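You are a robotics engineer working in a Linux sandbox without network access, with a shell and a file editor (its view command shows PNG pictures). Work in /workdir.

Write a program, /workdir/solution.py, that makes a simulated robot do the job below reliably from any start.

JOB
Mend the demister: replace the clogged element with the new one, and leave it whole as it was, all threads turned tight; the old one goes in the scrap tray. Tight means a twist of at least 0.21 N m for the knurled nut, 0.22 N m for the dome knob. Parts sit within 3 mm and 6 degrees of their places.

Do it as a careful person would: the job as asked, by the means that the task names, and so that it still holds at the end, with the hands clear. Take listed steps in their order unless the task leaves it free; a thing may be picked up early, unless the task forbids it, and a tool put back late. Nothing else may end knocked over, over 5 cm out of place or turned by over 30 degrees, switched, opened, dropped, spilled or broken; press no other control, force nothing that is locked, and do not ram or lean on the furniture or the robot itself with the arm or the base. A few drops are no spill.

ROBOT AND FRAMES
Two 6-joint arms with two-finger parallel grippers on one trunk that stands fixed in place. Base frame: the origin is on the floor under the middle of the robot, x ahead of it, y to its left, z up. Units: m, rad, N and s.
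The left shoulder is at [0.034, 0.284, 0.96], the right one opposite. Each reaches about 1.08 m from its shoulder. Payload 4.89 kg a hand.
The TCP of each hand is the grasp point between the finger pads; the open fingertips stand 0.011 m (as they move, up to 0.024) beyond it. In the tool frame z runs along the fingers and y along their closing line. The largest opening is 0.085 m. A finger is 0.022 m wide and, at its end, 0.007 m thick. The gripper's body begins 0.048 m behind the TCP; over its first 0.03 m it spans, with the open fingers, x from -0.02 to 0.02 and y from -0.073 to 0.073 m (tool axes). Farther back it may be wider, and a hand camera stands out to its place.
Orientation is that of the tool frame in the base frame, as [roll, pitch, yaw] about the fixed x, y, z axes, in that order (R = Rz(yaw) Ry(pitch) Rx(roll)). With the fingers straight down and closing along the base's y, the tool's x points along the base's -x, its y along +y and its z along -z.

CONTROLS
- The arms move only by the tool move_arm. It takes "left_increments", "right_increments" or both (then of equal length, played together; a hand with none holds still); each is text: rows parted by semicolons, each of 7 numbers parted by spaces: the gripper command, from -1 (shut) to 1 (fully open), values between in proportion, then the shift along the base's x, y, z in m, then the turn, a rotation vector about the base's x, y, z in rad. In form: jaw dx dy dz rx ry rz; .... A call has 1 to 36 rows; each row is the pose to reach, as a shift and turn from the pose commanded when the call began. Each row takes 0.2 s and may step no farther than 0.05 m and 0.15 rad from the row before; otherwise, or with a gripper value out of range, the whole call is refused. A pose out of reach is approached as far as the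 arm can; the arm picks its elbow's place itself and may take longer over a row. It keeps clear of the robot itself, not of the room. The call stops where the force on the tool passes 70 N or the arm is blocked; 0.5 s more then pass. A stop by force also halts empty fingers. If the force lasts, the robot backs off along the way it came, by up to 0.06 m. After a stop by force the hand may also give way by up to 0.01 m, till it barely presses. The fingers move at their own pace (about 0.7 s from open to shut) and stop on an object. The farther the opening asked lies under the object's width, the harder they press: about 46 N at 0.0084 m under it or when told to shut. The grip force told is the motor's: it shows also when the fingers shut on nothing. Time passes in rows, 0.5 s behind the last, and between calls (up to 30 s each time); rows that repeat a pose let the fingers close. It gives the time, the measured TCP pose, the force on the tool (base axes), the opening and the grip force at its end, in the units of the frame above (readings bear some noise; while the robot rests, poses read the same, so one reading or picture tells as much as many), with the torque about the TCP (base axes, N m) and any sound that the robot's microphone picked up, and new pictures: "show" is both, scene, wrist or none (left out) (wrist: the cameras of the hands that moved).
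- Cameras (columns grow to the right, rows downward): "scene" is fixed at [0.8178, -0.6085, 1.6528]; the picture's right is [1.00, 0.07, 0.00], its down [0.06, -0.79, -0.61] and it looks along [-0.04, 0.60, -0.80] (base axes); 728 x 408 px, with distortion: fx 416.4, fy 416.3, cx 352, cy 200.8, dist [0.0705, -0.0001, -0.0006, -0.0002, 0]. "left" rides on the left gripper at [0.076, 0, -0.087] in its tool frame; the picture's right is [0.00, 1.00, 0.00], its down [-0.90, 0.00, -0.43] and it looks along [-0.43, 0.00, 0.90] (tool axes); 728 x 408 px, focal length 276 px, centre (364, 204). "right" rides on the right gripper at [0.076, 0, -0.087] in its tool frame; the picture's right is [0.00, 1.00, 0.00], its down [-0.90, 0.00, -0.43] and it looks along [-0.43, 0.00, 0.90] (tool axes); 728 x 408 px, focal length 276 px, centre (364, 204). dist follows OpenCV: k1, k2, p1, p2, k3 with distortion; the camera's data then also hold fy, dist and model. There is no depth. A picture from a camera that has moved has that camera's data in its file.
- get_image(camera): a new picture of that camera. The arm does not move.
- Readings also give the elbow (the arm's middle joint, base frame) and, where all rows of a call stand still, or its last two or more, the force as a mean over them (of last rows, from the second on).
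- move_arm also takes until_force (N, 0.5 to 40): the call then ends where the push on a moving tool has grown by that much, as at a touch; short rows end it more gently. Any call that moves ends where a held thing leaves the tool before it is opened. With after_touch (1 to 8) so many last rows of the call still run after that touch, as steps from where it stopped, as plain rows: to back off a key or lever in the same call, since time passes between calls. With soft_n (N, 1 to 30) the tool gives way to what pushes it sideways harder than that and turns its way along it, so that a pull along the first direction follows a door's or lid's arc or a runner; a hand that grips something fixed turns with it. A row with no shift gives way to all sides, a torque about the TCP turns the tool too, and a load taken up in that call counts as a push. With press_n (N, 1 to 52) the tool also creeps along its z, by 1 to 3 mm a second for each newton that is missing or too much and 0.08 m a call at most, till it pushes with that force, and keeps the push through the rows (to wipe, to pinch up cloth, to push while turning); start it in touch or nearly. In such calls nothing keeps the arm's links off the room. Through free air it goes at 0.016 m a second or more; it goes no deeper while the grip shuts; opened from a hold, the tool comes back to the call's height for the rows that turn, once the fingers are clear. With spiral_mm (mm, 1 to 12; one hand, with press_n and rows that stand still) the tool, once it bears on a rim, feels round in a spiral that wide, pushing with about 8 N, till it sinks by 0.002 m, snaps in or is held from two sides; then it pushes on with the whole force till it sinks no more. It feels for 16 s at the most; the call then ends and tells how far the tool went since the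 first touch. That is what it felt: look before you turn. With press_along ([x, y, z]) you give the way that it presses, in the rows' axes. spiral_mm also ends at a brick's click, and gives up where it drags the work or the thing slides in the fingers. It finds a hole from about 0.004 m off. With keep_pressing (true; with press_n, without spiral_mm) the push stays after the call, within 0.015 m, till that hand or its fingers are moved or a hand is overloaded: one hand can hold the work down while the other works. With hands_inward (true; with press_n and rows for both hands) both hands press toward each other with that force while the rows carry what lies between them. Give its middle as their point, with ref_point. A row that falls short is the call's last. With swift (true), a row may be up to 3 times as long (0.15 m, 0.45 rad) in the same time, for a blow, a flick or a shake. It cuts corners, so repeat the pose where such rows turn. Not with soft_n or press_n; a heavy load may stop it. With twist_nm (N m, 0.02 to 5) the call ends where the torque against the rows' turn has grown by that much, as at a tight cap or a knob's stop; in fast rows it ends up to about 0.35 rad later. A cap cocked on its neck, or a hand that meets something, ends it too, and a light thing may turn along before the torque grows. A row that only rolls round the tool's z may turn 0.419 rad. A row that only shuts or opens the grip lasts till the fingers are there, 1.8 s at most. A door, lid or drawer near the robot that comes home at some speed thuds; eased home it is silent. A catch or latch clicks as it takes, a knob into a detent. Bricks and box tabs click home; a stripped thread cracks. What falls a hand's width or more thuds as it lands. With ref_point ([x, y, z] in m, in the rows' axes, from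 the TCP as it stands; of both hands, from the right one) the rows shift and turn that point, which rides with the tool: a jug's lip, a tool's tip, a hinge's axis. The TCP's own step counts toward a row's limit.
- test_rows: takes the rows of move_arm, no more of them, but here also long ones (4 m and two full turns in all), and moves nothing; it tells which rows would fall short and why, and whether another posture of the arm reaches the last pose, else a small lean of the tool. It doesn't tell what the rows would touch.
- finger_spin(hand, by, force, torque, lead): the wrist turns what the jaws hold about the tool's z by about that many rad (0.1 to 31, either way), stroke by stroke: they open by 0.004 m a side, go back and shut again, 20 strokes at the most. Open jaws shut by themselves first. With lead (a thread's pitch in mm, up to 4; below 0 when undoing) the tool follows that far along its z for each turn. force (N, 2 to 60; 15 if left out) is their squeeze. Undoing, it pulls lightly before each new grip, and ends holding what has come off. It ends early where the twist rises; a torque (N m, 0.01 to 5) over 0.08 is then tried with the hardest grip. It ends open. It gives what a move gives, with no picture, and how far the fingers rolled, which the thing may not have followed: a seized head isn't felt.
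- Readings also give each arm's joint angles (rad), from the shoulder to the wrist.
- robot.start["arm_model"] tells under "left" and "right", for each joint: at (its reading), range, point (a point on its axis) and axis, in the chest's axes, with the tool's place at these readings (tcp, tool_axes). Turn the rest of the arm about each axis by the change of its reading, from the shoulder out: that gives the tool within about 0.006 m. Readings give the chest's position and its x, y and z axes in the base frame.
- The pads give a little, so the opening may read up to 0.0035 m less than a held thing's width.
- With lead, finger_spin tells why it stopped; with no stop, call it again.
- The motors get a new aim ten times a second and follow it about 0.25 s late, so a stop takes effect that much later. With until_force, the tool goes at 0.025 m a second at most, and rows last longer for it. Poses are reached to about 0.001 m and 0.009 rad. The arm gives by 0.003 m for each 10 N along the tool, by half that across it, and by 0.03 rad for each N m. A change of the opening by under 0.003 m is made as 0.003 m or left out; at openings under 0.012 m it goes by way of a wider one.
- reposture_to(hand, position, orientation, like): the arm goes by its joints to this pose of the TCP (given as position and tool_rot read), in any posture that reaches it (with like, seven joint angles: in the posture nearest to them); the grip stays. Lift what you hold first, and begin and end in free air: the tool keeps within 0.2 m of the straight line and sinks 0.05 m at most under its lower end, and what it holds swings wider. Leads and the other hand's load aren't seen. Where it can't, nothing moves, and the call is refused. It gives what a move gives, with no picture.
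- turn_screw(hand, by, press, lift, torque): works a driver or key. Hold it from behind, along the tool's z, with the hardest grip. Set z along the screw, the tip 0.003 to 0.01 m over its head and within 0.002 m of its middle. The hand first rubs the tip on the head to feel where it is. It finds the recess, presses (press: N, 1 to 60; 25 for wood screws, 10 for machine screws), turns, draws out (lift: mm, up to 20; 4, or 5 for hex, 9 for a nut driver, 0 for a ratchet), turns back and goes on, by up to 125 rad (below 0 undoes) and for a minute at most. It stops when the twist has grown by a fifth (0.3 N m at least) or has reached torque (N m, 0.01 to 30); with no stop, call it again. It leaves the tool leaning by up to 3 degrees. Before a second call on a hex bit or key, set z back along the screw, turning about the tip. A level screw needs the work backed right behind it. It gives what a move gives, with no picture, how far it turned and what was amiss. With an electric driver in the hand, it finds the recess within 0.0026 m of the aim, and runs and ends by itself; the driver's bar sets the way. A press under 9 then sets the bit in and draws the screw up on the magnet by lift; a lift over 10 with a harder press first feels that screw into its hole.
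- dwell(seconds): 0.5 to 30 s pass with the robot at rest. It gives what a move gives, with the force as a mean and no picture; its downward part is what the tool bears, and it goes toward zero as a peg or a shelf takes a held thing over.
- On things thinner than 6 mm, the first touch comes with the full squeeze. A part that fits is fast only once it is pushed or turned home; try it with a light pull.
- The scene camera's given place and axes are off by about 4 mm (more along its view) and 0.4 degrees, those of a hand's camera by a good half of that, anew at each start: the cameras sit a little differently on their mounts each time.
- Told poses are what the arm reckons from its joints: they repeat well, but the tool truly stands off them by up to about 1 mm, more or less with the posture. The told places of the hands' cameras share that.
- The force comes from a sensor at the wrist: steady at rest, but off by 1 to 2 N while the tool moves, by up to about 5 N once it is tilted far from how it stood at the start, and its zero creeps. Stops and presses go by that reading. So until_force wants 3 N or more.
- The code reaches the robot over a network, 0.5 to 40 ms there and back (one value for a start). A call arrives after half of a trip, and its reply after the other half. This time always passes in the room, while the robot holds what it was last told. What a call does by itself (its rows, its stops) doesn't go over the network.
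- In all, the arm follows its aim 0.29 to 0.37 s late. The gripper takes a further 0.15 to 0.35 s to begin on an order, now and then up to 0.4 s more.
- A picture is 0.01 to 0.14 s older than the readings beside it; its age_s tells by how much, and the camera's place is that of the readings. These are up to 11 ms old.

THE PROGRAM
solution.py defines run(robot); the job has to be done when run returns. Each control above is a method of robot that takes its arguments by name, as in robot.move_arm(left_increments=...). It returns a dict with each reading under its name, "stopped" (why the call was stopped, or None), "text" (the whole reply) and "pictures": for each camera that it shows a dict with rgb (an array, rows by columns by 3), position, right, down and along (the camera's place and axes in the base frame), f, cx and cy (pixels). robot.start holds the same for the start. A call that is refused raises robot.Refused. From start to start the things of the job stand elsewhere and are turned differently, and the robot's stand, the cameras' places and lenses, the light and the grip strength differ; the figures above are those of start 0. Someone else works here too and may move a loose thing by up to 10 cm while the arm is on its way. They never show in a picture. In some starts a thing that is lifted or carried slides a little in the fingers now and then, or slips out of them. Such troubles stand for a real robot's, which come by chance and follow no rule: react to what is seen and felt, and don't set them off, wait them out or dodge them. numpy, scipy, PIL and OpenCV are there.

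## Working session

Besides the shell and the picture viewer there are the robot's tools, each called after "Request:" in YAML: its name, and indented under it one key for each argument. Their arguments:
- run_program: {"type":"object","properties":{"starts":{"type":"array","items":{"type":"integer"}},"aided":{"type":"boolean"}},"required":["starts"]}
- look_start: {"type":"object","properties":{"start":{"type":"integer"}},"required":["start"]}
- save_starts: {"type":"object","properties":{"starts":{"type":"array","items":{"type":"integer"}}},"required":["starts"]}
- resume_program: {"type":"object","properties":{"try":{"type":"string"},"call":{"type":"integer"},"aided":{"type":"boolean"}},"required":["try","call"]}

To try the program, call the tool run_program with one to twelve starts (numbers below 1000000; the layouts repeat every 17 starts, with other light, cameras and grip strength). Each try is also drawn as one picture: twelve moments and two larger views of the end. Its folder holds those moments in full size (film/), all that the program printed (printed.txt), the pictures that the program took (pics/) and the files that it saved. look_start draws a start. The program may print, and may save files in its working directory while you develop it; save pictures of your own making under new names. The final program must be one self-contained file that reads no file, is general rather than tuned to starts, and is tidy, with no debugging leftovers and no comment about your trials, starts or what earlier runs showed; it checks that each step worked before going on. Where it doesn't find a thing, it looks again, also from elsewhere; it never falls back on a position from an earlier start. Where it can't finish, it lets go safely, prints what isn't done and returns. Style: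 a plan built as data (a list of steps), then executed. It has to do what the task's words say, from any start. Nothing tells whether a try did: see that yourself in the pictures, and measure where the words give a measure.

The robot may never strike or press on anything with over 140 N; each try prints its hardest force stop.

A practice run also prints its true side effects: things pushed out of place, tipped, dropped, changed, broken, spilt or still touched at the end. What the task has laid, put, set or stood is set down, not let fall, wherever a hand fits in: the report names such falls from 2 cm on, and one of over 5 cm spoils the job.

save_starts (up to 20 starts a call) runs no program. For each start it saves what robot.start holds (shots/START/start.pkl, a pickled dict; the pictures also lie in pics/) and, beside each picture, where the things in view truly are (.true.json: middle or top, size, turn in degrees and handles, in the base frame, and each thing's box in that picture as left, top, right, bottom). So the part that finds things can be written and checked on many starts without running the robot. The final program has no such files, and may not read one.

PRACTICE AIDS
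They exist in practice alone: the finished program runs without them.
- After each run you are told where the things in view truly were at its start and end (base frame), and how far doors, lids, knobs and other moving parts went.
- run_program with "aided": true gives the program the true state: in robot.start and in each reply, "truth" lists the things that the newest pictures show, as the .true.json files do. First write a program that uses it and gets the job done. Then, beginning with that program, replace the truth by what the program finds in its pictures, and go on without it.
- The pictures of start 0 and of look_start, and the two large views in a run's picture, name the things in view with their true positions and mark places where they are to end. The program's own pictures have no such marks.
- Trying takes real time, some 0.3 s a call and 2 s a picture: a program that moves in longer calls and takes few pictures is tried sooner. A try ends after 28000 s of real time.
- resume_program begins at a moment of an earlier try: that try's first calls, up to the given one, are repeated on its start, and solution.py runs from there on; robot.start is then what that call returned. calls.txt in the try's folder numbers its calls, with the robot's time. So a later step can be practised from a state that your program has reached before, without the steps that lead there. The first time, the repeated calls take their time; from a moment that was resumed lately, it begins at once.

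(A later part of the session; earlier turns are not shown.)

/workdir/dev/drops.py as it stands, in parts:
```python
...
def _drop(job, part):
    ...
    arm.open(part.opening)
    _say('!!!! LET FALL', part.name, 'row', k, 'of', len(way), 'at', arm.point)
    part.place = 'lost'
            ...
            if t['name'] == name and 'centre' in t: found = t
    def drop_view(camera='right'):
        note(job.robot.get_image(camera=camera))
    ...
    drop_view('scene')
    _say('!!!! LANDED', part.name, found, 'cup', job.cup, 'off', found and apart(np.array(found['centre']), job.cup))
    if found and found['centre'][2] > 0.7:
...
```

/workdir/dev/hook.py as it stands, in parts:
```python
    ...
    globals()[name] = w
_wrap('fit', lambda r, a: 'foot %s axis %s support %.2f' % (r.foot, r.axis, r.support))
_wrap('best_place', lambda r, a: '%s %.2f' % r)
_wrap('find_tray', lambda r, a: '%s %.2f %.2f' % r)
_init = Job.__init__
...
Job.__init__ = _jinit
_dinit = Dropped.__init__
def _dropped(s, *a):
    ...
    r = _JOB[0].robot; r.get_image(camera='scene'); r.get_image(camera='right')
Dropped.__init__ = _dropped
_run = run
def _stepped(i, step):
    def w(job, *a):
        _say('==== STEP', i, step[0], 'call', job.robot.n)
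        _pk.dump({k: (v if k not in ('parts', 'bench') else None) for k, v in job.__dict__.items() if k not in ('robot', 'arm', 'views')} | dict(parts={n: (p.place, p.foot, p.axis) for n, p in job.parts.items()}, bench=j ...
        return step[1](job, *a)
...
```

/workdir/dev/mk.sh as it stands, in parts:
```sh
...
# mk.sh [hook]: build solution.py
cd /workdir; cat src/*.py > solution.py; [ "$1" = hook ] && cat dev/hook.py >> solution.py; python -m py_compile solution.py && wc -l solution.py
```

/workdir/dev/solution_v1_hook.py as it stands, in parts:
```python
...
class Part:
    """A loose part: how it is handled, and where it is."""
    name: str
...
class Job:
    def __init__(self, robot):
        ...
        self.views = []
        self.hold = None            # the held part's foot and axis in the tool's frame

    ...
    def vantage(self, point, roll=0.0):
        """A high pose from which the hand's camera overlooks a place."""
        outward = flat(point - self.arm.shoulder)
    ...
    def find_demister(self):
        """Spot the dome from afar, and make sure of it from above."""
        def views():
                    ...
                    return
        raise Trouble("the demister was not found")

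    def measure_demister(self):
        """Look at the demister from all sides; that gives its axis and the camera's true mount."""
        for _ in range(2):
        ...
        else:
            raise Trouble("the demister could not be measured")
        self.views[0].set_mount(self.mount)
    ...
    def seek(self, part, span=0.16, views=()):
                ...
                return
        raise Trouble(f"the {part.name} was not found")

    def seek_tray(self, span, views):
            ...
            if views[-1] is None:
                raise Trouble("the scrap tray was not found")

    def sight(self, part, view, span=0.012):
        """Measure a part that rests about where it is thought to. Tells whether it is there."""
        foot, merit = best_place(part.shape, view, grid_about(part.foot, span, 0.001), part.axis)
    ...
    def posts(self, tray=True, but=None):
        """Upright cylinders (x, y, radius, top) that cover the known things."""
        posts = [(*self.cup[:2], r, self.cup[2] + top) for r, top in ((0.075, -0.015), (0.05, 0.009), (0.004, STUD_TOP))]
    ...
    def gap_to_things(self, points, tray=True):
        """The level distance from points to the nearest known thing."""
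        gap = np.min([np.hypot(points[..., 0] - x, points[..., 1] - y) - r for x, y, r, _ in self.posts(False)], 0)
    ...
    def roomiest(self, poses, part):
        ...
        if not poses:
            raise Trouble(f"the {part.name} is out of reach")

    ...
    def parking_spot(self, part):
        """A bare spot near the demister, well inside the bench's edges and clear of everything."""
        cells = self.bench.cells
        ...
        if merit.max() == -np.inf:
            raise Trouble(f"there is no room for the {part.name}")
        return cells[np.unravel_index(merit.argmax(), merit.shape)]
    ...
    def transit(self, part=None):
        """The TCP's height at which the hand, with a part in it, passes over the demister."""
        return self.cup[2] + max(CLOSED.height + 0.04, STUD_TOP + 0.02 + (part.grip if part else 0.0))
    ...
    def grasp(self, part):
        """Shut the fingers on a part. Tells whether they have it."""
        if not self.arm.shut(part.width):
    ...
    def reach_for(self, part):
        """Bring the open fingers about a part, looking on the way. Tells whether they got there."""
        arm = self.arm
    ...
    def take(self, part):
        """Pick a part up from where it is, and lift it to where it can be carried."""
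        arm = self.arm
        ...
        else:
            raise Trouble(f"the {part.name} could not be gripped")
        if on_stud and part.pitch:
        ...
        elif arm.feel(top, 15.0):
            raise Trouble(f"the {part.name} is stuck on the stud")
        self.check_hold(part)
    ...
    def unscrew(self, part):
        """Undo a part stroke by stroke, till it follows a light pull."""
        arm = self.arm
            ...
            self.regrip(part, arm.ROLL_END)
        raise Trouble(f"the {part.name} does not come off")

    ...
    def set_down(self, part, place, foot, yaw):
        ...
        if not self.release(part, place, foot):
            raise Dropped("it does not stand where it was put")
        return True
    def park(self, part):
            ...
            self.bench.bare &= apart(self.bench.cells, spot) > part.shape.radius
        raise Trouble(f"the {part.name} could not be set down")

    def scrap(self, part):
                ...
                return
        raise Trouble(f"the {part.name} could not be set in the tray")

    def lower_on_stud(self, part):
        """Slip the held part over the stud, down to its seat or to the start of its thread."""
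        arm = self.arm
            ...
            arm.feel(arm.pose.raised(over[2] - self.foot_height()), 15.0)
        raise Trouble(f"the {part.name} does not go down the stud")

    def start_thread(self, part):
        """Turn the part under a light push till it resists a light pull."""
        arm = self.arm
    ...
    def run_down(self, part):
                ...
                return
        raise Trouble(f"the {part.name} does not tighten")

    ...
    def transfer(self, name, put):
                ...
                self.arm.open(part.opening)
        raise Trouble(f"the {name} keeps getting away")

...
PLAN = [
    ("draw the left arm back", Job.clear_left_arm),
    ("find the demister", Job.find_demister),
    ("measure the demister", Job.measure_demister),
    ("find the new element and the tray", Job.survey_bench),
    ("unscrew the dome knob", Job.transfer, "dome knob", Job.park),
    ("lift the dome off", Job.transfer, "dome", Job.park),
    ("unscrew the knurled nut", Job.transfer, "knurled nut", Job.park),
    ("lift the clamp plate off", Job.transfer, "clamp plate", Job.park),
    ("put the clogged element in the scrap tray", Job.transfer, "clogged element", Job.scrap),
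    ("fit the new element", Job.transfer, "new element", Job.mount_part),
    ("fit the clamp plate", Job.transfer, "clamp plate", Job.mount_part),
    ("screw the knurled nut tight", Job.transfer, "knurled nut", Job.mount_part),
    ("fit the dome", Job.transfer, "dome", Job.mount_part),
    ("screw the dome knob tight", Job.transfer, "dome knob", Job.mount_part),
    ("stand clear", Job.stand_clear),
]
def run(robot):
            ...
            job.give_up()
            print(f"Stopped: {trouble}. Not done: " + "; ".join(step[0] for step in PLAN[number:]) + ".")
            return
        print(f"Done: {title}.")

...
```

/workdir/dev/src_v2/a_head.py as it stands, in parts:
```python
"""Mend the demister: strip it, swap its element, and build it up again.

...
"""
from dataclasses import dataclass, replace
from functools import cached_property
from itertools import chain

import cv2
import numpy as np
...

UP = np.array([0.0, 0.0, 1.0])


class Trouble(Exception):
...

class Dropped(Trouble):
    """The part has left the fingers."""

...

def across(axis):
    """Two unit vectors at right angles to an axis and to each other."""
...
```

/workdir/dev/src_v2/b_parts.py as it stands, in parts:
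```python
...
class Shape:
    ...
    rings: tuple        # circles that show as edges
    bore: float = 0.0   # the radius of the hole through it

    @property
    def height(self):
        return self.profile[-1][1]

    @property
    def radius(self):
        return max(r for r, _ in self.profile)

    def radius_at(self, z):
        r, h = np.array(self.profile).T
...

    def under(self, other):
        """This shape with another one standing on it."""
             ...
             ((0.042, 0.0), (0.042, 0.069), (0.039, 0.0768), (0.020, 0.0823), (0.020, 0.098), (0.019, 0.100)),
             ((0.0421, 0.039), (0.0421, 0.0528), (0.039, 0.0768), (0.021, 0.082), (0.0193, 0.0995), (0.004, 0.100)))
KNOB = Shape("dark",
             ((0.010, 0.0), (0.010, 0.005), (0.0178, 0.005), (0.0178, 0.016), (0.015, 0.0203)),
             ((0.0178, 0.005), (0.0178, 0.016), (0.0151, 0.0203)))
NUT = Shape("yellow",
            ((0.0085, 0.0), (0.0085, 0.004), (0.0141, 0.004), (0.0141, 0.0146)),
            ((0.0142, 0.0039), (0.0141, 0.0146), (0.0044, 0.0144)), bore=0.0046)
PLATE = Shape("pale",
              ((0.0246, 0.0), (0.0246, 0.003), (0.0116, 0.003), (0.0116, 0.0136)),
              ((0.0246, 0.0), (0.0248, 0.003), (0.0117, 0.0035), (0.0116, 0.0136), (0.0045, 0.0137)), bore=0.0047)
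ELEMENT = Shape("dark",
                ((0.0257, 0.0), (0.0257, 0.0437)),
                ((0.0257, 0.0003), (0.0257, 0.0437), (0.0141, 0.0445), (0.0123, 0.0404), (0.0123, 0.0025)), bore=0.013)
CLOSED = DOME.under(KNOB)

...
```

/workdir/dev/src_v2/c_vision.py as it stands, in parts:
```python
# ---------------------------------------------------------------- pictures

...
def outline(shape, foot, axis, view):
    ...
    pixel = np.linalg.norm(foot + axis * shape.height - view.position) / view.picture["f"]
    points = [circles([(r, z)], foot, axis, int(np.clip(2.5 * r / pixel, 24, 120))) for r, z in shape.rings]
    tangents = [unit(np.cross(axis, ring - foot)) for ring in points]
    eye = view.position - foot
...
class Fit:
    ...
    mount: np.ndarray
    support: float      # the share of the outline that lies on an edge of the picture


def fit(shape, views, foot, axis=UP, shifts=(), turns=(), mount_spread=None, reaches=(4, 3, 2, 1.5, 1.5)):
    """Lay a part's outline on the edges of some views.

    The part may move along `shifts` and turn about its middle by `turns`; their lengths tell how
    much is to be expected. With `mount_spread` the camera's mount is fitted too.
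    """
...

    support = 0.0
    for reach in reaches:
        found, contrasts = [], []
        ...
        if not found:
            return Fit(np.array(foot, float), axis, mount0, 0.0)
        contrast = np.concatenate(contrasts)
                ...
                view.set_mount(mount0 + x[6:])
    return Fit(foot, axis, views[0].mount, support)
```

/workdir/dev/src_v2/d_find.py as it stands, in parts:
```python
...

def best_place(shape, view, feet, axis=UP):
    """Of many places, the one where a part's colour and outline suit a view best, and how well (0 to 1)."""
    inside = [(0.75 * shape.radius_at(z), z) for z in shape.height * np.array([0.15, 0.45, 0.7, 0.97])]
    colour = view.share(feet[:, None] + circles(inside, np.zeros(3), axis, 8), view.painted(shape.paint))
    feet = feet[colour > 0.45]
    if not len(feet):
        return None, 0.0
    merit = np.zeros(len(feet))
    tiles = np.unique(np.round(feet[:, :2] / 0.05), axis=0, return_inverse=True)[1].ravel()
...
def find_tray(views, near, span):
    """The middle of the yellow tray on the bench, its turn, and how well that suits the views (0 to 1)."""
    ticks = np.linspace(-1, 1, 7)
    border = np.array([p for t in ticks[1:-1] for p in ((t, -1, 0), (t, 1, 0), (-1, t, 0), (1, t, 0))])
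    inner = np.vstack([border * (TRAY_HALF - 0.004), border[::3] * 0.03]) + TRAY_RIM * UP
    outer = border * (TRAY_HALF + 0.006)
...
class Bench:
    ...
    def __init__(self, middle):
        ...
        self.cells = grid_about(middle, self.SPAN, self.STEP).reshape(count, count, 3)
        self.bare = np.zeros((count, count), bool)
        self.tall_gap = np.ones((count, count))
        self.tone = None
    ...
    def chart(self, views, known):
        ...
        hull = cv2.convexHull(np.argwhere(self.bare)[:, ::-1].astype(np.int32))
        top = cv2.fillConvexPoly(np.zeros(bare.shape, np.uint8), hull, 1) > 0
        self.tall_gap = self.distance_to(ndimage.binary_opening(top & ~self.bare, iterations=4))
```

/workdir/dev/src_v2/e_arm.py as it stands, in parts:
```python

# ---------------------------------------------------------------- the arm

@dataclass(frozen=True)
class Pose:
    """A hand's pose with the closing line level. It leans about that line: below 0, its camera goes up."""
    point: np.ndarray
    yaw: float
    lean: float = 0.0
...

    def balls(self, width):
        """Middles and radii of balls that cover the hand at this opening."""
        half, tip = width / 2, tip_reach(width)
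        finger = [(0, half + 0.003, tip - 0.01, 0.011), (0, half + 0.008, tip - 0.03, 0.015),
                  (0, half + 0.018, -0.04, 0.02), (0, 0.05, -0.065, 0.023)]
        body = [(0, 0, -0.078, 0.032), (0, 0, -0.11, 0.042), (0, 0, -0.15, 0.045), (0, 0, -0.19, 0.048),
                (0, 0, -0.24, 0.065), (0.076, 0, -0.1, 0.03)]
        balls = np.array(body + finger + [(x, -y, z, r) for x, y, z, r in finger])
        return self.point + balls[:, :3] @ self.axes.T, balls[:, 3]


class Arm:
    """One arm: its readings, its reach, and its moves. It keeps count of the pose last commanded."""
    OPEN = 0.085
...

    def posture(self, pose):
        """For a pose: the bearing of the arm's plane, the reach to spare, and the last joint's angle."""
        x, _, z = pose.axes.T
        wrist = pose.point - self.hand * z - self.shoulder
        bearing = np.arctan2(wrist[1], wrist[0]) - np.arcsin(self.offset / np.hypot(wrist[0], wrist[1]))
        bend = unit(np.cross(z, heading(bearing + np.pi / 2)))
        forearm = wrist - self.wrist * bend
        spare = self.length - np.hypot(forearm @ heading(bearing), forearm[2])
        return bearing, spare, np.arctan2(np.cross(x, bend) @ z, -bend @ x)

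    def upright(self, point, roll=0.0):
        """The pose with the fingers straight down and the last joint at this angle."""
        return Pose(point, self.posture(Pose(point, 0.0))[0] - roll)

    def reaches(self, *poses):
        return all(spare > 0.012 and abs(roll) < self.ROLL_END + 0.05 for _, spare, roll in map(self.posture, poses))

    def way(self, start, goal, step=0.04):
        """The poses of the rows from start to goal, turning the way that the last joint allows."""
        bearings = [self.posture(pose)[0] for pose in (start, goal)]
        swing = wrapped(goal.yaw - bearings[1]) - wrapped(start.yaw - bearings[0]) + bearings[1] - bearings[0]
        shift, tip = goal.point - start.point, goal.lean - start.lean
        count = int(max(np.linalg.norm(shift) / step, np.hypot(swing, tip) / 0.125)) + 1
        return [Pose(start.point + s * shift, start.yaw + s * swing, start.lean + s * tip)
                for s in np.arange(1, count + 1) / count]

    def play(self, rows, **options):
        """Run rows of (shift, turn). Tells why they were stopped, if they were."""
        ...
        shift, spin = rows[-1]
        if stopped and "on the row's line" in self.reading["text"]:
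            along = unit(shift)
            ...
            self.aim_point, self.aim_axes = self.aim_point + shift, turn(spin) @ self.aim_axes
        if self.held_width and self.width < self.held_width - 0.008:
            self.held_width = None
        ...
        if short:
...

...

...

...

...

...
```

```bash
cd /workdir && cat > dev/t16.py <<'E'
exec(open('/workdir/dev/vt.py').read())
import re
# list the drop cases with their views
cases=[]
for d in sorted(glob.glob('runs/016_*')):
    L=open(d+'/log.txt').read().split('\n'); cur=None
    for l in L:
        if l.startswith('!!!! LET FALL'):
            cur=dict(dir=d,name=l[14:].split(' row')[0],views=[],at=np.array([float(x) for x in l.split('[')[1].strip(' ]').split()])); cases.append(cur)
        elif l.startswith('!!!! LANDED') and '{' in l:
            cur['truth']=eval(l[l.index('{'):l.index('}')+1]); cur['cup']=np.array([float(x) for x in l.split('cup [')[1].split(']')[0].split()])
        elif 'PIC' in l and 'drop_view' in l: cur['views'].append(d+'/v%03d.pkl'%int(l.split()[0][1:]))
cases=[c for c in cases if c.get('truth') and c['truth']['centre'][2]>0.7]
pickle.dump(cases,open('dev/cases.pkl','wb'))
ims=[]
for i,c in enumerate(cases):
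    t=c['truth']
    if t['tilt']>2 and len(c['views'])>4:
        r=pickle.load(open(c['views'][5],'rb')); v=loadv(c['views'][5],r['mount'])
        u,w=v.project(np.array(t['centre'])).astype(int); l,tp=np.clip(u-90,0,548),np.clip(w-75,0,258)
        im=draw(v,box=(l,tp,l+180,tp+150),k=1.4); cv2.putText(im,'%d %s %d'%(i,c['name'][-7:],t['tilt']),(2,12),0,0.5,(0,0,255),1); ims.append(im)
print(len(cases),len(ims)); grid(ims,6)
E
python dev/t16.py
```

```text
44 19
```

View /workdir/pics/m.png

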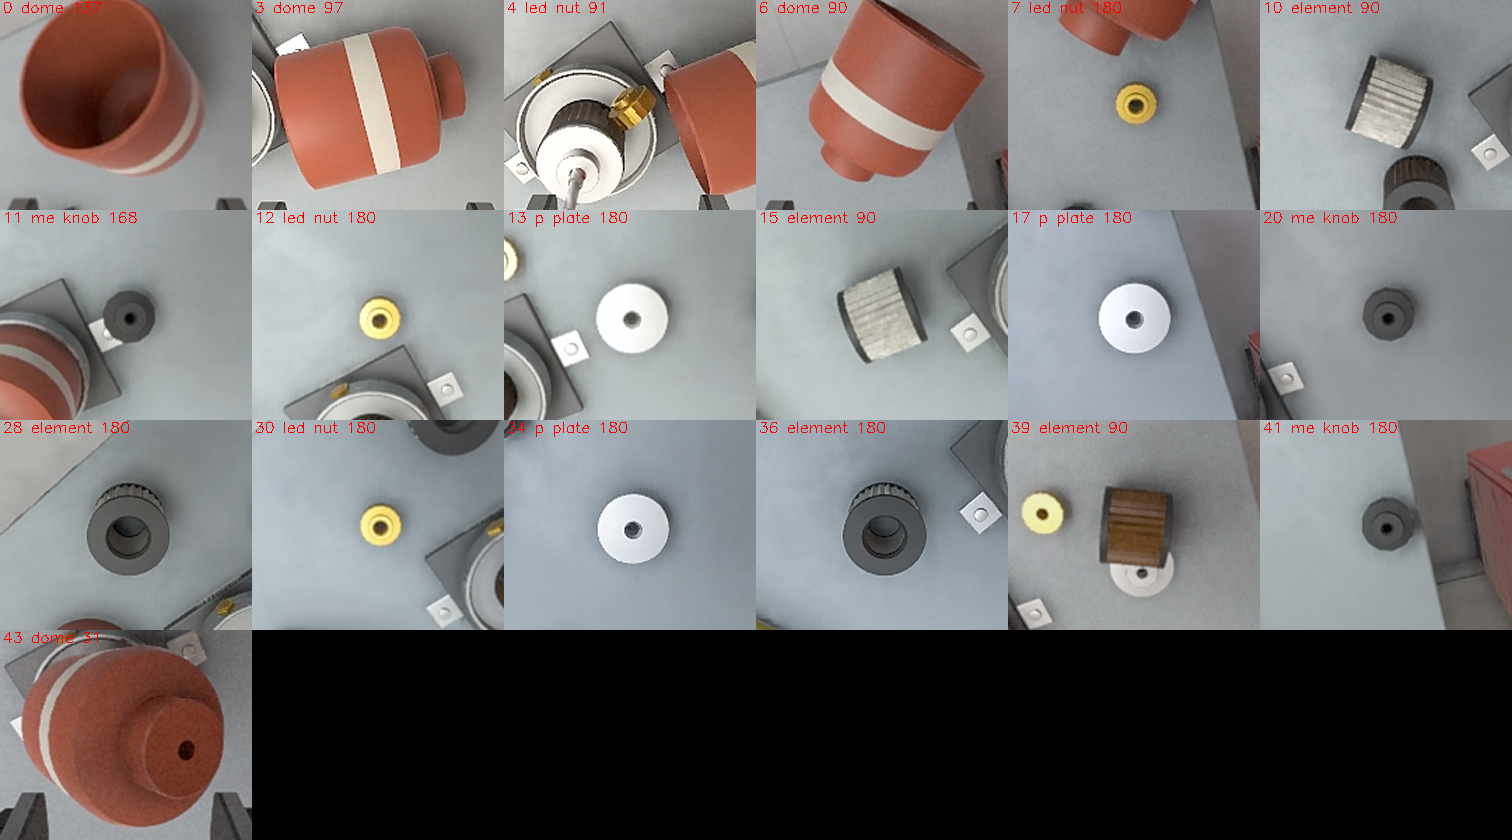

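```bash
cd /workdir && python - <<'E'
p='src/b_parts.py'; s=open(p).read()
def rep(a,b):
    global s
    assert s.count(a)==1,(s.count(a),a)
    s=s.replace(a,b)
rep('''    bore: float = 0.0   # the radius of the hole through it
''','''    below: tuple = ()   # more circles, that show only when it is tipped over
    tilts: tuple = ()   # in degrees: the other ways it can rest, besides upright
    bore: float = 0.0   # the radius of the hole through it
''')
rep('''    def under(self, other):''','''    def base(self, axis):
        """From its foot to the spot under its middle on which it rests, with its axis this way."""
        lowest = min(z * axis[2] - r * np.hypot(axis[0], axis[1]) for r, z in self.profile)
        return flat(axis) * self.height / 2 + lowest * UP

    def resting_axes(self):
        return [UP] + [np.sin(tilt) * heading(yaw) + np.cos(tilt) * UP for tilt in np.radians(self.tilts)
                       for yaw in np.linspace(0, 2 * np.pi, 20 if tilt < 3 else 1, endpoint=False)]

    def under(self, other):''')
rep('''(0.0193, 0.0995), (0.004, 0.100)))''','''(0.0193, 0.0995), (0.004, 0.100)),
             below=((0.042, 0.0),), tilts=(90, 137, 180))''')
rep('''(0.0151, 0.0203)))''','''(0.0151, 0.0203)),
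             below=((0.010, 0.0), (0.0033, 0.0)), tilts=(90, 180))''')
rep('''(0.0044, 0.0144)), bore=0.0046)''','''(0.0044, 0.0144)),
            below=((0.0085, 0.0), (0.0044, 0.0)), tilts=(90, 180), bore=0.0046)''')
rep('''(0.0045, 0.0137)), bore=0.0047)''','''(0.0045, 0.0137)),
              below=((0.0045, 0.0),), tilts=(141, 180), bore=0.0047)''')
rep('''(0.0123, 0.0025)), bore=0.013)''','''(0.0123, 0.0025)),
                below=((0.0257, 0.0045), (0.0257, 0.0395), (0.0141, -0.0005)), tilts=(90,), bore=0.013)''')
open(p,'w').write(s)
p='src/c_vision.py'; s=open(p).read()
rep('''    points = [circles([(r, z)], foot, axis, int(np.clip(2.5 * r / pixel, 24, 120))) for r, z in shape.rings]
''','''    rings = shape.rings + (shape.below if axis[2] < 0.7 else ())
    points = [circles([(r, z)], foot, axis, int(np.clip(2.5 * r / pixel, 24, 120))) for r, z in rings]
''')
open(p,'w').write(s)
p='src/d_find.py'; s=open(p).read()
rep('''    feet = feet[colour > 0.45]''','''    feet = feet[colour > (0.45 if abs(axis[2]) > 0.7 else 0.2)]''')
open(p,'w').write(s)
E
cat > dev/t17.py <<'E'
exec(open('/workdir/dev/vt.py').read())
cases=pickle.load(open('dev/cases.pkl','rb'))
SH={'dome knob':KNOB,'dome':DOME,'knurled nut':NUT,'clamp plate':PLATE,'clogged element':ELEMENT,'new element':ELEMENT}
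def L(f):
    r=pickle.load(open(f,'rb')); return loadv(f,r['mount'])
ims=[]
sel=[int(a) for a in sys.argv[1:]]
for i,c in enumerate(cases):
    if sel and i not in sel: continue
    t=c['truth']; sh=SH[c['name']]
    if len(c['views'])<7: continue
    views=[L(f) for f in c['views'][4:7]]
    near=at_height(np.array(t['centre']),c['cup'][2]-CUP_FLOOR)+[0.003,-0.002,0]
    t0=time.time(); res={}
    for axis in sh.resting_axes():
        foot,m=best_place(sh,views[1],grid_about(near-sh.base(axis),0.014,0.002),axis)
        k=int(round(np.degrees(np.arccos(axis[2]))))
        if m>0: res.setdefault(k,[]).append((m,foot,axis))
    out=[]
    for k,l in res.items():
        l.sort(key=lambda x:-x[0])
        fs=[fit(sh,views,foot,axis,shifts=np.diag([.003,.003,.001]),turns=np.diag([.02,.02,.2]),reaches=(6,4,3,2,1.5,1.5)) for m,foot,axis in l[:2]]
        F=max(fs,key=lambda f:f.support); out.append((F.support,k,l[0][0],F))
    out.sort(key=lambda x:-x[0]); F=out[0][3]
    ok=abs(out[0][1]-t['tilt'])<15 or (sh is ELEMENT and t['tilt']==180 and out[0][1]==0)
    print(i,c['name'],t['tilt'],'OK ' if ok else 'BAD',' '.join('%d:%.2f(%.2f)'%(k,s,m) for s,k,m,_ in out),'err',((F.foot+F.axis*sh.height/2-t['centre'])*1000).round(1),'%.1fs'%(time.time()-t0))
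    if t['tilt']>2:
        v=views[1]; u,w=v.project(np.array(t['centre'])).astype(int); l,tp=np.clip(u-90,0,548),np.clip(w-75,0,258)
        im=draw(v,[(sh,F.foot,F.axis)],box=(l,tp,l+180,tp+150),k=1.4); ims.append(im)
grid(ims,6)
E
python dev/t17.py
```

```text
0 dome 137 OK  137:0.89(0.81) 180:0.21(0.48) 90:0.19(0.40) 0:0.13(0.29) err [-1.5  0.4 -2.4] 1.8s
1 knurled nut 0 OK  0:0.90(0.93) 180:0.59(0.76) 90:0.40(0.50) err [-1.2 -1.4  0.2] 0.6s
3 dome 97 OK  90:0.88(0.55) 137:0.30(0.55) 180:0.28(0.40) 0:0.18(0.28) err [-1.  -0.9 -1.5] 1.7s
4 knurled nut 91 OK  90:0.70(0.59) 0:0.50(0.36) 180:0.46(0.32) err [ -4.6   7.7 -35.1] 0.6s
5 dome knob 0 OK  0:0.80(0.91) 180:0.51(0.54) 90:0.42(0.42) err [-1.6 -0.6 -0. ] 0.6s
6 dome 90 OK  90:0.87(0.70) 137:0.24(0.43) 180:0.23(0.37) 0:0.16(0.29) err [-0.6 -0.6 -1.9] 1.8s
7 knurled nut 180 BAD 0:0.84(0.89) 180:0.82(0.83) 90:0.52(0.52) err [-2.1 -0.8 -4. ] 0.6s
8 clamp plate 0 OK  0:0.76(0.87) 180:0.61(0.86) 141:0.39(0.83) err [-1.7 -1.3 -0.3] 0.6s
9 clogged element 0 OK  0:0.91(0.79) 90:0.28(0.43) err [-2.  -0.2 -2. ] 0.8s
10 new element 90 OK  90:0.91(0.77) 0:0.42(0.44) err [-1.8 -0.  -2.2] 0.7s
11 dome knob 168 OK  180:0.75(0.79) 0:0.55(0.76) 90:0.28(0.41) err [-0.4  1.2 -1.2] 0.6s
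12 knurled nut 180 BAD 0:0.79(0.93) 180:0.79(0.83) 90:0.48(0.53) err [ 0.3  0.4 -1.8] 0.6s
13 clamp plate 180 OK  180:0.79(0.91) 0:0.56(0.65) 141:0.49(0.90) err [0.3 0.4 0.4] 0.6s
14 clogged element 0 OK  0:0.86(0.74) 90:0.27(0.41) err [-0.4  0.6 -0. ] 0.8s
15 new element 90 OK  90:0.88(0.61) 0:0.44(0.35) err [-0.4  0.1 -0.5] 0.8s
16 knurled nut 0 OK  0:0.93(0.92) 180:0.70(0.73) 90:0.47(0.50) err [0.7 0.1 0.4] 0.6s
17 clamp plate 180 OK  180:0.82(0.91) 0:0.59(0.66) 141:0.50(0.91) err [0.7 0.1 0.3] 0.7s
18 clogged element 0 OK  0:0.90(0.75) 90:0.32(0.41) err [ 0.2  0.1 -0.2] 0.8s
19 new element 0 OK  0:0.89(0.78) 90:0.35(0.42) err [ 0.4  0.1 -0.5] 0.8s
20 dome knob 180 OK  180:0.84(0.80) 0:0.64(0.77) 90:0.29(0.45) err [-0.8  0.7 -2.4] 0.7s
21 clamp plate 0 OK  0:0.96(0.90) 180:0.56(0.86) 141:0.44(0.84) err [-0.8  0.4 -0.4] 0.7s
22 clogged element 0 OK  0:0.88(0.76) 90:0.26(0.39) err [-0.9  1.  -1.1] 0.8s
23 new element 0 OK  0:0.84(0.76) 90:0.28(0.41) err [-1.   1.2 -1.4] 0.8s
24 dome knob 0 OK  0:0.84(0.90) 180:0.50(0.54) 90:0.41(0.40) err [0.2 1.4 0.4] 0.7s
25 dome 0 OK  0:0.90(0.83) 180:0.59(0.57) 137:0.30(0.58) 90:0.18(0.31) err [ 0.2  1.  -0.1] 1.8s
26 clamp plate 0 OK  0:0.97(0.91) 180:0.63(0.86) 141:0.51(0.83) err [ 0.4  1.1 -0.6] 0.8s
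27 clogged element 0 OK  0:0.90(0.78) 90:0.30(0.42) err [ 0.9  1.3 -1. ] 0.8s
28 new element 180 OK  0:0.89(0.84) 90:0.34(0.44) err [ 1.1  1.2 -1.4] 0.8s
29 dome knob 0 OK  0:0.76(0.90) 180:0.49(0.53) 90:0.37(0.44) err [-0.2  0.6  1.3] 0.7s
30 knurled nut 180 BAD 0:0.85(0.94) 180:0.82(0.83) 90:0.54(0.52) err [-0.7  0.4 -2.4] 0.6s
31 clogged element 0 OK  0:0.85(0.74) 90:0.28(0.42) err [-0.6  1.1 -0.4] 0.8s
32 new element 0 OK  0:0.87(0.73) 90:0.29(0.41) err [-0.5  1.  -0.7] 0.8s
33 dome knob 0 OK  0:0.85(0.90) 180:0.52(0.53) 90:0.46(0.41) err [1.  1.1 0.4] 0.7s
34 clamp plate 180 OK  180:0.83(0.90) 0:0.59(0.65) 141:0.53(0.89) err [ 0.6  1.  -0.5] 0.7s
35 clogged element 0 OK  0:0.94(0.83) 90:0.33(0.45) err [ 1.1  1.  -0.7] 0.7s
36 new element 180 OK  0:0.91(0.84) 90:0.33(0.45) err [ 0.8  0.7 -1.6] 0.7s
37 knurled nut 0 OK  0:0.94(0.91) 180:0.68(0.75) 90:0.47(0.49) err [1.2 0.9 0.2] 0.6s
38 clamp plate 0 OK  0:0.95(0.91) 180:0.59(0.84) 141:0.51(0.81) err [1.  0.4 0.3] 0.7s
39 clogged element 90 OK  90:0.85(0.68) 0:0.39(0.43) err [ 1.  -0.1 -0.9] 0.7s
40 new element 0 OK  0:0.86(0.80) 90:0.29(0.45) err [ 1.5  1.  -1.3] 0.8s
41 dome knob 180 OK  180:0.82(0.73) 0:0.64(0.70) 90:0.33(0.44) err [-1.2 -0.8 -1.8] 0.6s
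43 dome 31 BAD 0:0.30(0.31) 180:0.29(0.47) 137:0.28(0.44) 90:0.27(0.29) err [  8.2 -17.1 -51.3] 1.6s
```

```bash
cd /workdir && python - <<'E'
exec(open('/workdir/dev/vt.py').read())
st=pickle.load(open(sorted(glob.glob('shots/*/start.pkl'))[0],'rb'))
class R: start=st
a=Arm(R,'right'); print(a.shoulder,a.length,a.offset,a.wrist,a.hand)
m=st['arm_model']['right']
for k in m: print(k,np.array(m[k]).round(3).tolist())
c=pickle.load(open('dev/cases.pkl','rb'))
for i in (42,43): print(c[i]['truth'],c[i]['cup'],len(c[i]['views']))
E
ls runs/017_start85/film | head -20
```

```text
[ 0.0601 -0.4201  0.96  ] 0.816896471543491 0.13402324000000002 0.10008265 0.24211447
at [-0.127, 0.006, 0.0, 1.73, 1.737, 1.569, -0.128]
range [[-2.967, 2.967], [-1.658, 1.955], [0.0, 0.0], [0.035, 2.862], [-1.152, 4.765], [-2.967, 2.967], [-3.054, 3.054]]
point [[0.06, -0.42, 0.0], [0.078, -0.283, 0.0], [0.078, -0.283, 0.0], [0.063, -0.413, 0.425], [0.447, -0.462, 0.361], [0.463, -0.336, 0.361], [0.562, -0.349, 0.261]]
axis [[0.0, 0.0, 1.0], [0.127, 0.992, 0.0], [0.0, 0.0, 0.0], [0.127, 0.992, 0.0], [-0.127, -0.992, 0.0], [-0.992, 0.127, -0.001], [0.001, 0.001, -1.0]]
00_0s.png
01_37s.png
02_62s.png
03_98s.png
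04_123s.png
05_171s.png
06_218s.png
07_307s.png
08_369s.png
09_514s.png
10_604s.png
11_684s.pngTraceback (most recent call last):
  File "<stdin>", line 6, in <module>
numpy._core._exceptions._UFuncOutputCastingError: Cannot cast ufunc 'multiply' output from dtype('float64') to dtype('bool') with casting rule 'same_kind'
```

View /workdir/runs/017_start85/film.png

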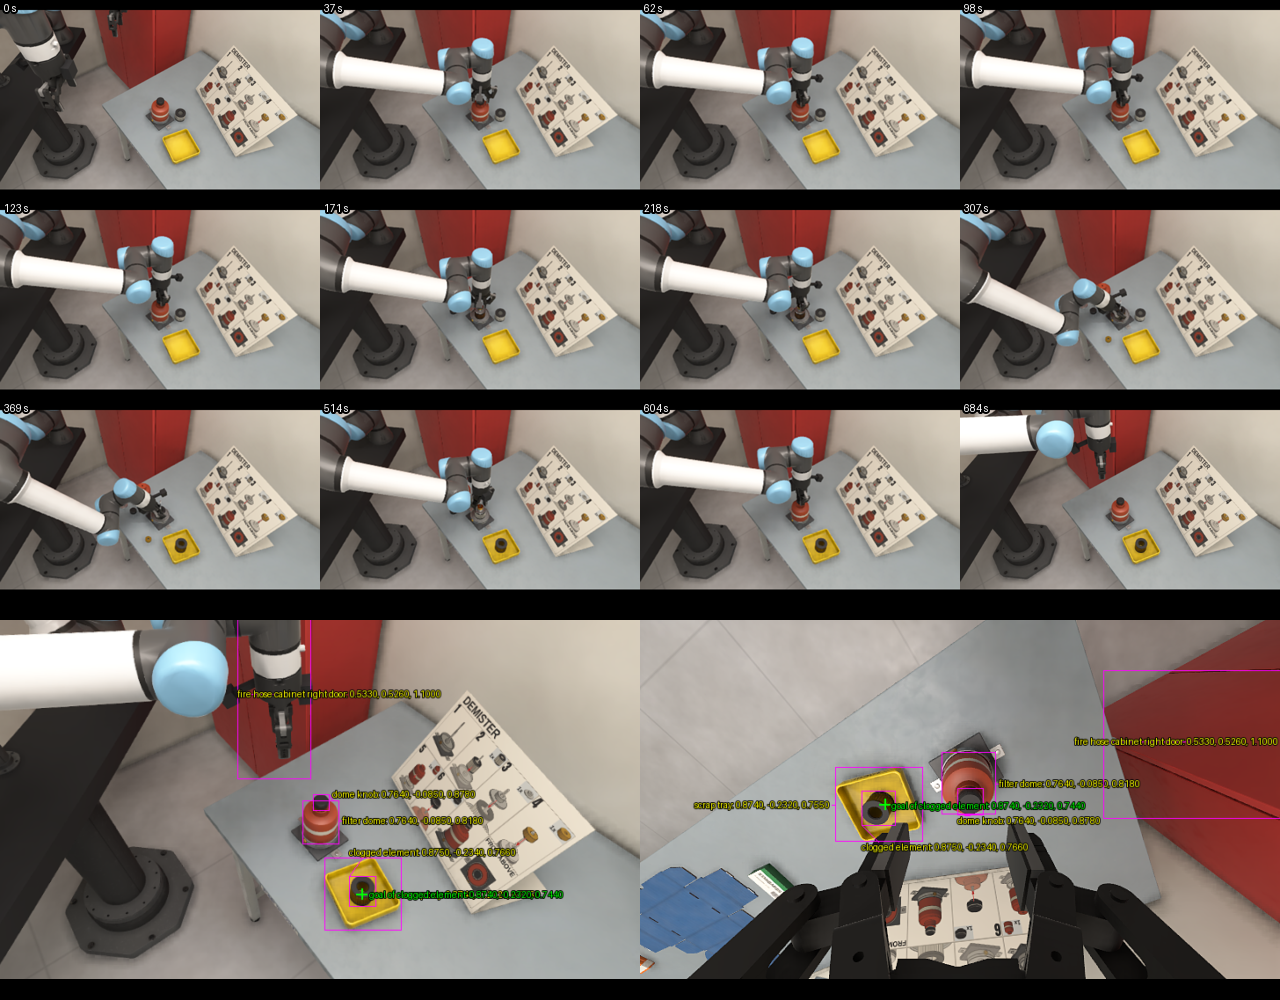

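```bash
cd /workdir && python - <<'E'
def edit(p, pairs):
    s=open(p).read()
    for a,b in pairs:
        assert s.count(a)==1,(p,s.count(a),a)
        s=s.replace(a,b)
    open(p,'w').write(s)
edit('src/a_head.py',[('''class Dropped(Trouble):
    """The part has left the fingers."""''','''class Setback(Trouble):
    """A part has to be fetched anew."""''')])
edit('src/b_parts.py',[('''    def radius_at(self, z):''','''    @property
    def tipping(self):
        """Let go at a smaller tilt than this, it falls back upright."""
        return np.arctan2(self.radius, 0.6 * self.height) - 0.15

    def radius_at(self, z):'''),
('''    def resting_axes(self):
        return [UP] + [np.sin(tilt) * heading(yaw) + np.cos(tilt) * UP for tilt in np.radians(self.tilts)
                       for yaw in np.linspace(0, 2 * np.pi, 20 if tilt < 3 else 1, endpoint=False)]

''','')])
edit('src/a_head.py',[('''def across(axis):''','''def tilted(*degrees):
    """Axes with these tilts, all the way round."""
    return [np.sin(tilt) * heading(yaw) + np.cos(tilt) * UP for tilt in np.radians(degrees)
            for yaw in np.linspace(0, 2 * np.pi, 20 if np.sin(tilt) > 0.01 else 1, endpoint=False)]


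def across(axis):''')])
edit('src/c_vision.py',[('''    support: float      # the share of the outline that lies on an edge of the picture
''','''    support: float      # the share of the outline that lies on an edge of the picture
    count: int          # how many points of the outline showed

    @property
    def evidence(self):
        """Of two outlines that fit equally well, the one that explains more edges has more of this."""
        return (self.support - 0.55) * self.count
'''),('axis, mount0, 0.0)','axis, mount0, 0.0, 0)'),('views[0].mount, support)','views[0].mount, support, len(contrast))'),
('    support = 0.0\n','')])
edit('src/d_find.py',[('''        self.bare = np.zeros((count, count), bool)
''','''        self.top = np.ones((count, count), bool)
        self.bare = np.zeros((count, count), bool)
'''),('''        top = cv2.fillConvexPoly(np.zeros(bare.shape, np.uint8), hull, 1) > 0
        self.tall_gap = self.distance_to(ndimage.binary_opening(top & ~self.bare, iterations=4))
''','''        self.top = cv2.fillConvexPoly(np.zeros(bare.shape, np.uint8), hull, 1) > 0
        self.tall_gap = self.distance_to(ndimage.binary_opening(self.top & ~self.bare, iterations=4))

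    def looks_free(self, view, spot, radius):
        """Whether what a view shows of a round patch is bare."""
        seen, bare = self.bare_in(view)
        return (seen & ~bare)[apart(self.cells, spot) < radius].mean() < 0.15
''')])
edit('src/e_arm.py',[
('''    def balls(self, width):
        """Middles and radii of balls that cover the hand at this opening."""
        half, tip = width / 2, tip_reach(width)
        finger = [(0, half + 0.003, tip - 0.01, 0.011), (0, half + 0.008, tip - 0.03, 0.015),
                  (0, half + 0.018, -0.04, 0.02), (0, 0.05, -0.065, 0.023)]
        body = [(0, 0, -0.078, 0.032), (0, 0, -0.11, 0.042), (0, 0, -0.15, 0.045), (0, 0, -0.19, 0.048),
                (0, 0, -0.24, 0.065), (0.076, 0, -0.1, 0.03)]
        balls = np.array(body + finger + [(x, -y, z, r) for x, y, z, r in finger])
        return self.point + balls[:, :3] @ self.axes.T, balls[:, 3]
''','''    def fingertips(self, width):
        """The height of the fingers' lowest corner at this opening."""
        return self.point[2] - tip_reach(width) * np.cos(self.lean) - PAD / 2 * abs(np.sin(self.lean))
'''),
('''# ---------------------------------------------------------------- the arm
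''','''# ---------------------------------------------------------------- the arm

PAD = 0.022                     # a finger's width
LEANS = (-0.87, 0.66)           # how far the hand can lean with its fingers at the bench
GIVE = np.array([0.00015, 0.00015, 0.0003])     # the arm's give for each N, with the fingers down

'''),
('''    @property
    def roll_angle(self):''','''    @property
    def force(self):
        return self.read("wrist_force")

    @property
    def roll_angle(self):'''),
('''    def posture(self, pose):
        """For a pose: the bearing of the arm's plane, the reach to spare, and the last joint's angle."""
        x, _, z = pose.axes.T
        wrist = pose.point - self.hand * z - self.shoulder
        bearing = np.arctan2(wrist[1], wrist[0]) - np.arcsin(self.offset / np.hypot(wrist[0], wrist[1]))
        bend = unit(np.cross(z, heading(bearing + np.pi / 2)))
        forearm = wrist - self.wrist * bend
        spare = self.length - np.hypot(forearm @ heading(bearing), forearm[2])
        return bearing, spare, np.arctan2(np.cross(x, bend) @ z, -bend @ x)

    def upright(self, point, roll=0.0):
        """The pose with the fingers straight down and the last joint at this angle."""
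        return Pose(point, self.posture(Pose(point, 0.0))[0] - roll)

    def reaches(self, *poses):
        return all(spare > 0.012 and abs(roll) < self.ROLL_END + 0.05 for _, spare, roll in map(self.posture, poses))
''','''    def posture(self, pose):
        x, _, z = pose.axes.T
        wrist = pose.point - self.hand * z - self.shoulder
        bearing = np.arctan2(wrist[1], wrist[0]) - np.arcsin(self.offset / np.hypot(wrist[0], wrist[1]))
        bend = unit(np.cross(z, heading(bearing + np.pi / 2)))
        forearm = wrist - self.wrist * bend
        spare = self.length - np.hypot(forearm @ heading(bearing), forearm[2])
        return Posture(bearing, spare, np.arctan2(np.cross(x, bend) @ z, -bend @ x), self.shoulder + forearm)

    def upright(self, point, roll=0.0):
        """The pose with the fingers straight down and the last joint at this angle."""
        return Pose(point, self.posture(Pose(point, 0.0)).bearing - roll)

    def reaches(self, *poses):
        return all(p.spare > 0.012 and abs(p.roll) < self.ROLL_END + 0.05 for p in map(self.posture, poses))

    def balls(self, pose, width):
        """Middles and radii of balls that cover the hand, at this opening, and the wrist."""
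        half, tip, posture = width / 2, tip_reach(width), self.posture(pose)
        finger = [(0, half + 0.003, tip - 0.01, 0.011), (0, half + 0.008, tip - 0.03, 0.015),
                  (0, half + 0.018, -0.04, 0.02), (0, 0.05, -0.065, 0.023)]
        body = [(0, 0, -0.078, 0.032), (0, 0, -0.11, 0.042), (0, 0, -0.15, 0.045), (0, 0, -0.19, 0.048),
                (0, 0, -0.24, 0.065), (0.076, 0, -0.1, 0.03)]
        hand = np.array(body + finger + [(x, -y, z, r) for x, y, z, r in finger])
        housings = posture.forearm - np.outer([0.0, self.offset], heading(posture.bearing + np.pi / 2))
        return np.vstack([pose.point + hand[:, :3] @ pose.axes.T, housings]), np.r_[hand[:, 3], 0.06, 0.06]
'''),
('''class Arm:
''','''class Posture(NamedTuple):
    """How the arm stands for a pose."""
    bearing: float          # of the plane in which it bends
    spare: float            # the reach that is left
    roll: float             # the last joint's angle
    forearm: np.ndarray     # where the forearm meets the wrist


class Arm:
'''),
('''bearings = [self.posture(pose)[0] for''','''bearings = [self.posture(pose).bearing for'''),
('''        if stopped and "on the row's line" in self.reading["text"]:''','''        if "press_n" in options:
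            self.aim_point, self.aim_axes = self.point - GIVE * self.force, self.axes
        elif stopped and "on the row's line" in self.reading["text"]:'''),
('''        if self.held_width and self.width < self.held_width - 0.008:
            self.held_width = None
            raise Dropped("it slipped out of the fingers")''','''        if self.held_width and (self.width < self.held_width - 0.008 or "left the tool" in (stopped or "")):
            self.held_width = None
            raise Setback("slipped out of the fingers")'''),
('''            raise Trouble("the hand was stopped on its way")
        if np.linalg.norm(self.point - self.aim_point) > 0.0012:
            self.aim_point = self.point
''','''            raise Trouble("the hand was stopped on its way")
        if self.recount():
            self.follow(poses[-1:] * 2)

    def recount(self):
        """With no load on the hand, it stands at the commanded pose. Tells whether the count was off."""
        off = np.linalg.norm(self.point - self.aim_point) > 0.0012
        if off:
            self.aim_point = self.point
        return off
'''),
('''        """Feel round for the hole under the held part, and push it down."""
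        self.play([(np.zeros(3), np.zeros(3))] * 2, press_n=8, spiral_mm=width_mm, press_along=[0, 0, -1])
''','''        """Feel round for the hole under the held part, push it down, and give way to what side load is left."""
        self.play([(STILL, STILL)] * 2, press_n=8, spiral_mm=width_mm, press_along=[0, 0, -1])
        self.play([(GIVE * flat(self.force), STILL)] * 2)
'''),
('''    def open(self, width=OPEN):
        self.opening, self.held_width = width, None
        self.play([(np.zeros(3), np.zeros(3))])

    def shut(self, width):
        """Shut the fingers. Tells whether they hold something of this width."""
        self.open(0.0)
        self.held_width = width if abs(self.width - width + 0.001) < 0.004 else None
''','''    def open(self, width=OPEN):
        self.opening, self.held_width = width, None
        self.play([(STILL, STILL)])
        self.recount()

    def shut(self, width):
        """Shut the fingers. Tells whether they hold something of this width."""
        self.opening = 0.0
        self.play([(STILL, STILL)])
        self.held_width = width if abs(self.width - width) < 0.004 else None
'''),
])
edit('src/a_head.py',[('from itertools import chain\n','from itertools import chain\nfrom typing import NamedTuple\n'),('UP = np.array([0.0, 0.0, 1.0])\n','UP = np.array([0.0, 0.0, 1.0])\nSTILL = np.zeros(3)\n'),('from dataclasses','from contextlib import suppress\nfrom dataclasses')])
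E
cat > src/f_job.py <<'E'


# ---------------------------------------------------------------- what is where

BENCH_GUESS = 0.74
THREAD_TURNS = 6.2
YAWS = np.linspace(-np.pi, np.pi, 48, endpoint=False)


@dataclass
class Part:
    """A loose part: how it is handled, and where it is."""
    name: str
    shape: Shape
    seat: float                 # its foot over the cup's floor, when in place
    grip: float                 # the TCP over its foot, when it is taken upright
    band: float                 # where along its axis it is taken when it is tipped over
    lean: float = 0.0
    pitch: float = 0.0
    place: str = "demister"     # or "bench", "tray", "hand", "lost"
    foot: np.ndarray = None
    axis: np.ndarray = None

    @property
    def tipped(self):
        return self.axis[2] < 0.98

    @property
    def width(self):
        """What the fingers close on."""
        return 2 * self.shape.radius_at(self.band if self.tipped else self.grip - 0.018)

    @property
    def opening(self):
        return self.width + 0.017

    @property
    def rest(self):
        """Its foot over the cup's floor, when it has only been slipped over the stud."""
        return self.seat + THREAD_TURNS * self.pitch


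class Room:
    """What is known of the bench and the things on it."""

    def __init__(self):
        self.parts = {part.name: part for part in (
            Part("dome knob", KNOB, 0.100, 0.0275, 0.0105, pitch=0.001),
            Part("dome", DOME, 0.0, 0.106, 0.0995),
            Part("knurled nut", NUT, 0.058, 0.0275, 0.0095, pitch=0.00125),
            Part("clamp plate", PLATE, 0.044, 0.0295, 0.0015),
            Part("clogged element", ELEMENT, 0.0, 0.037, 0.022, lean=-0.6),
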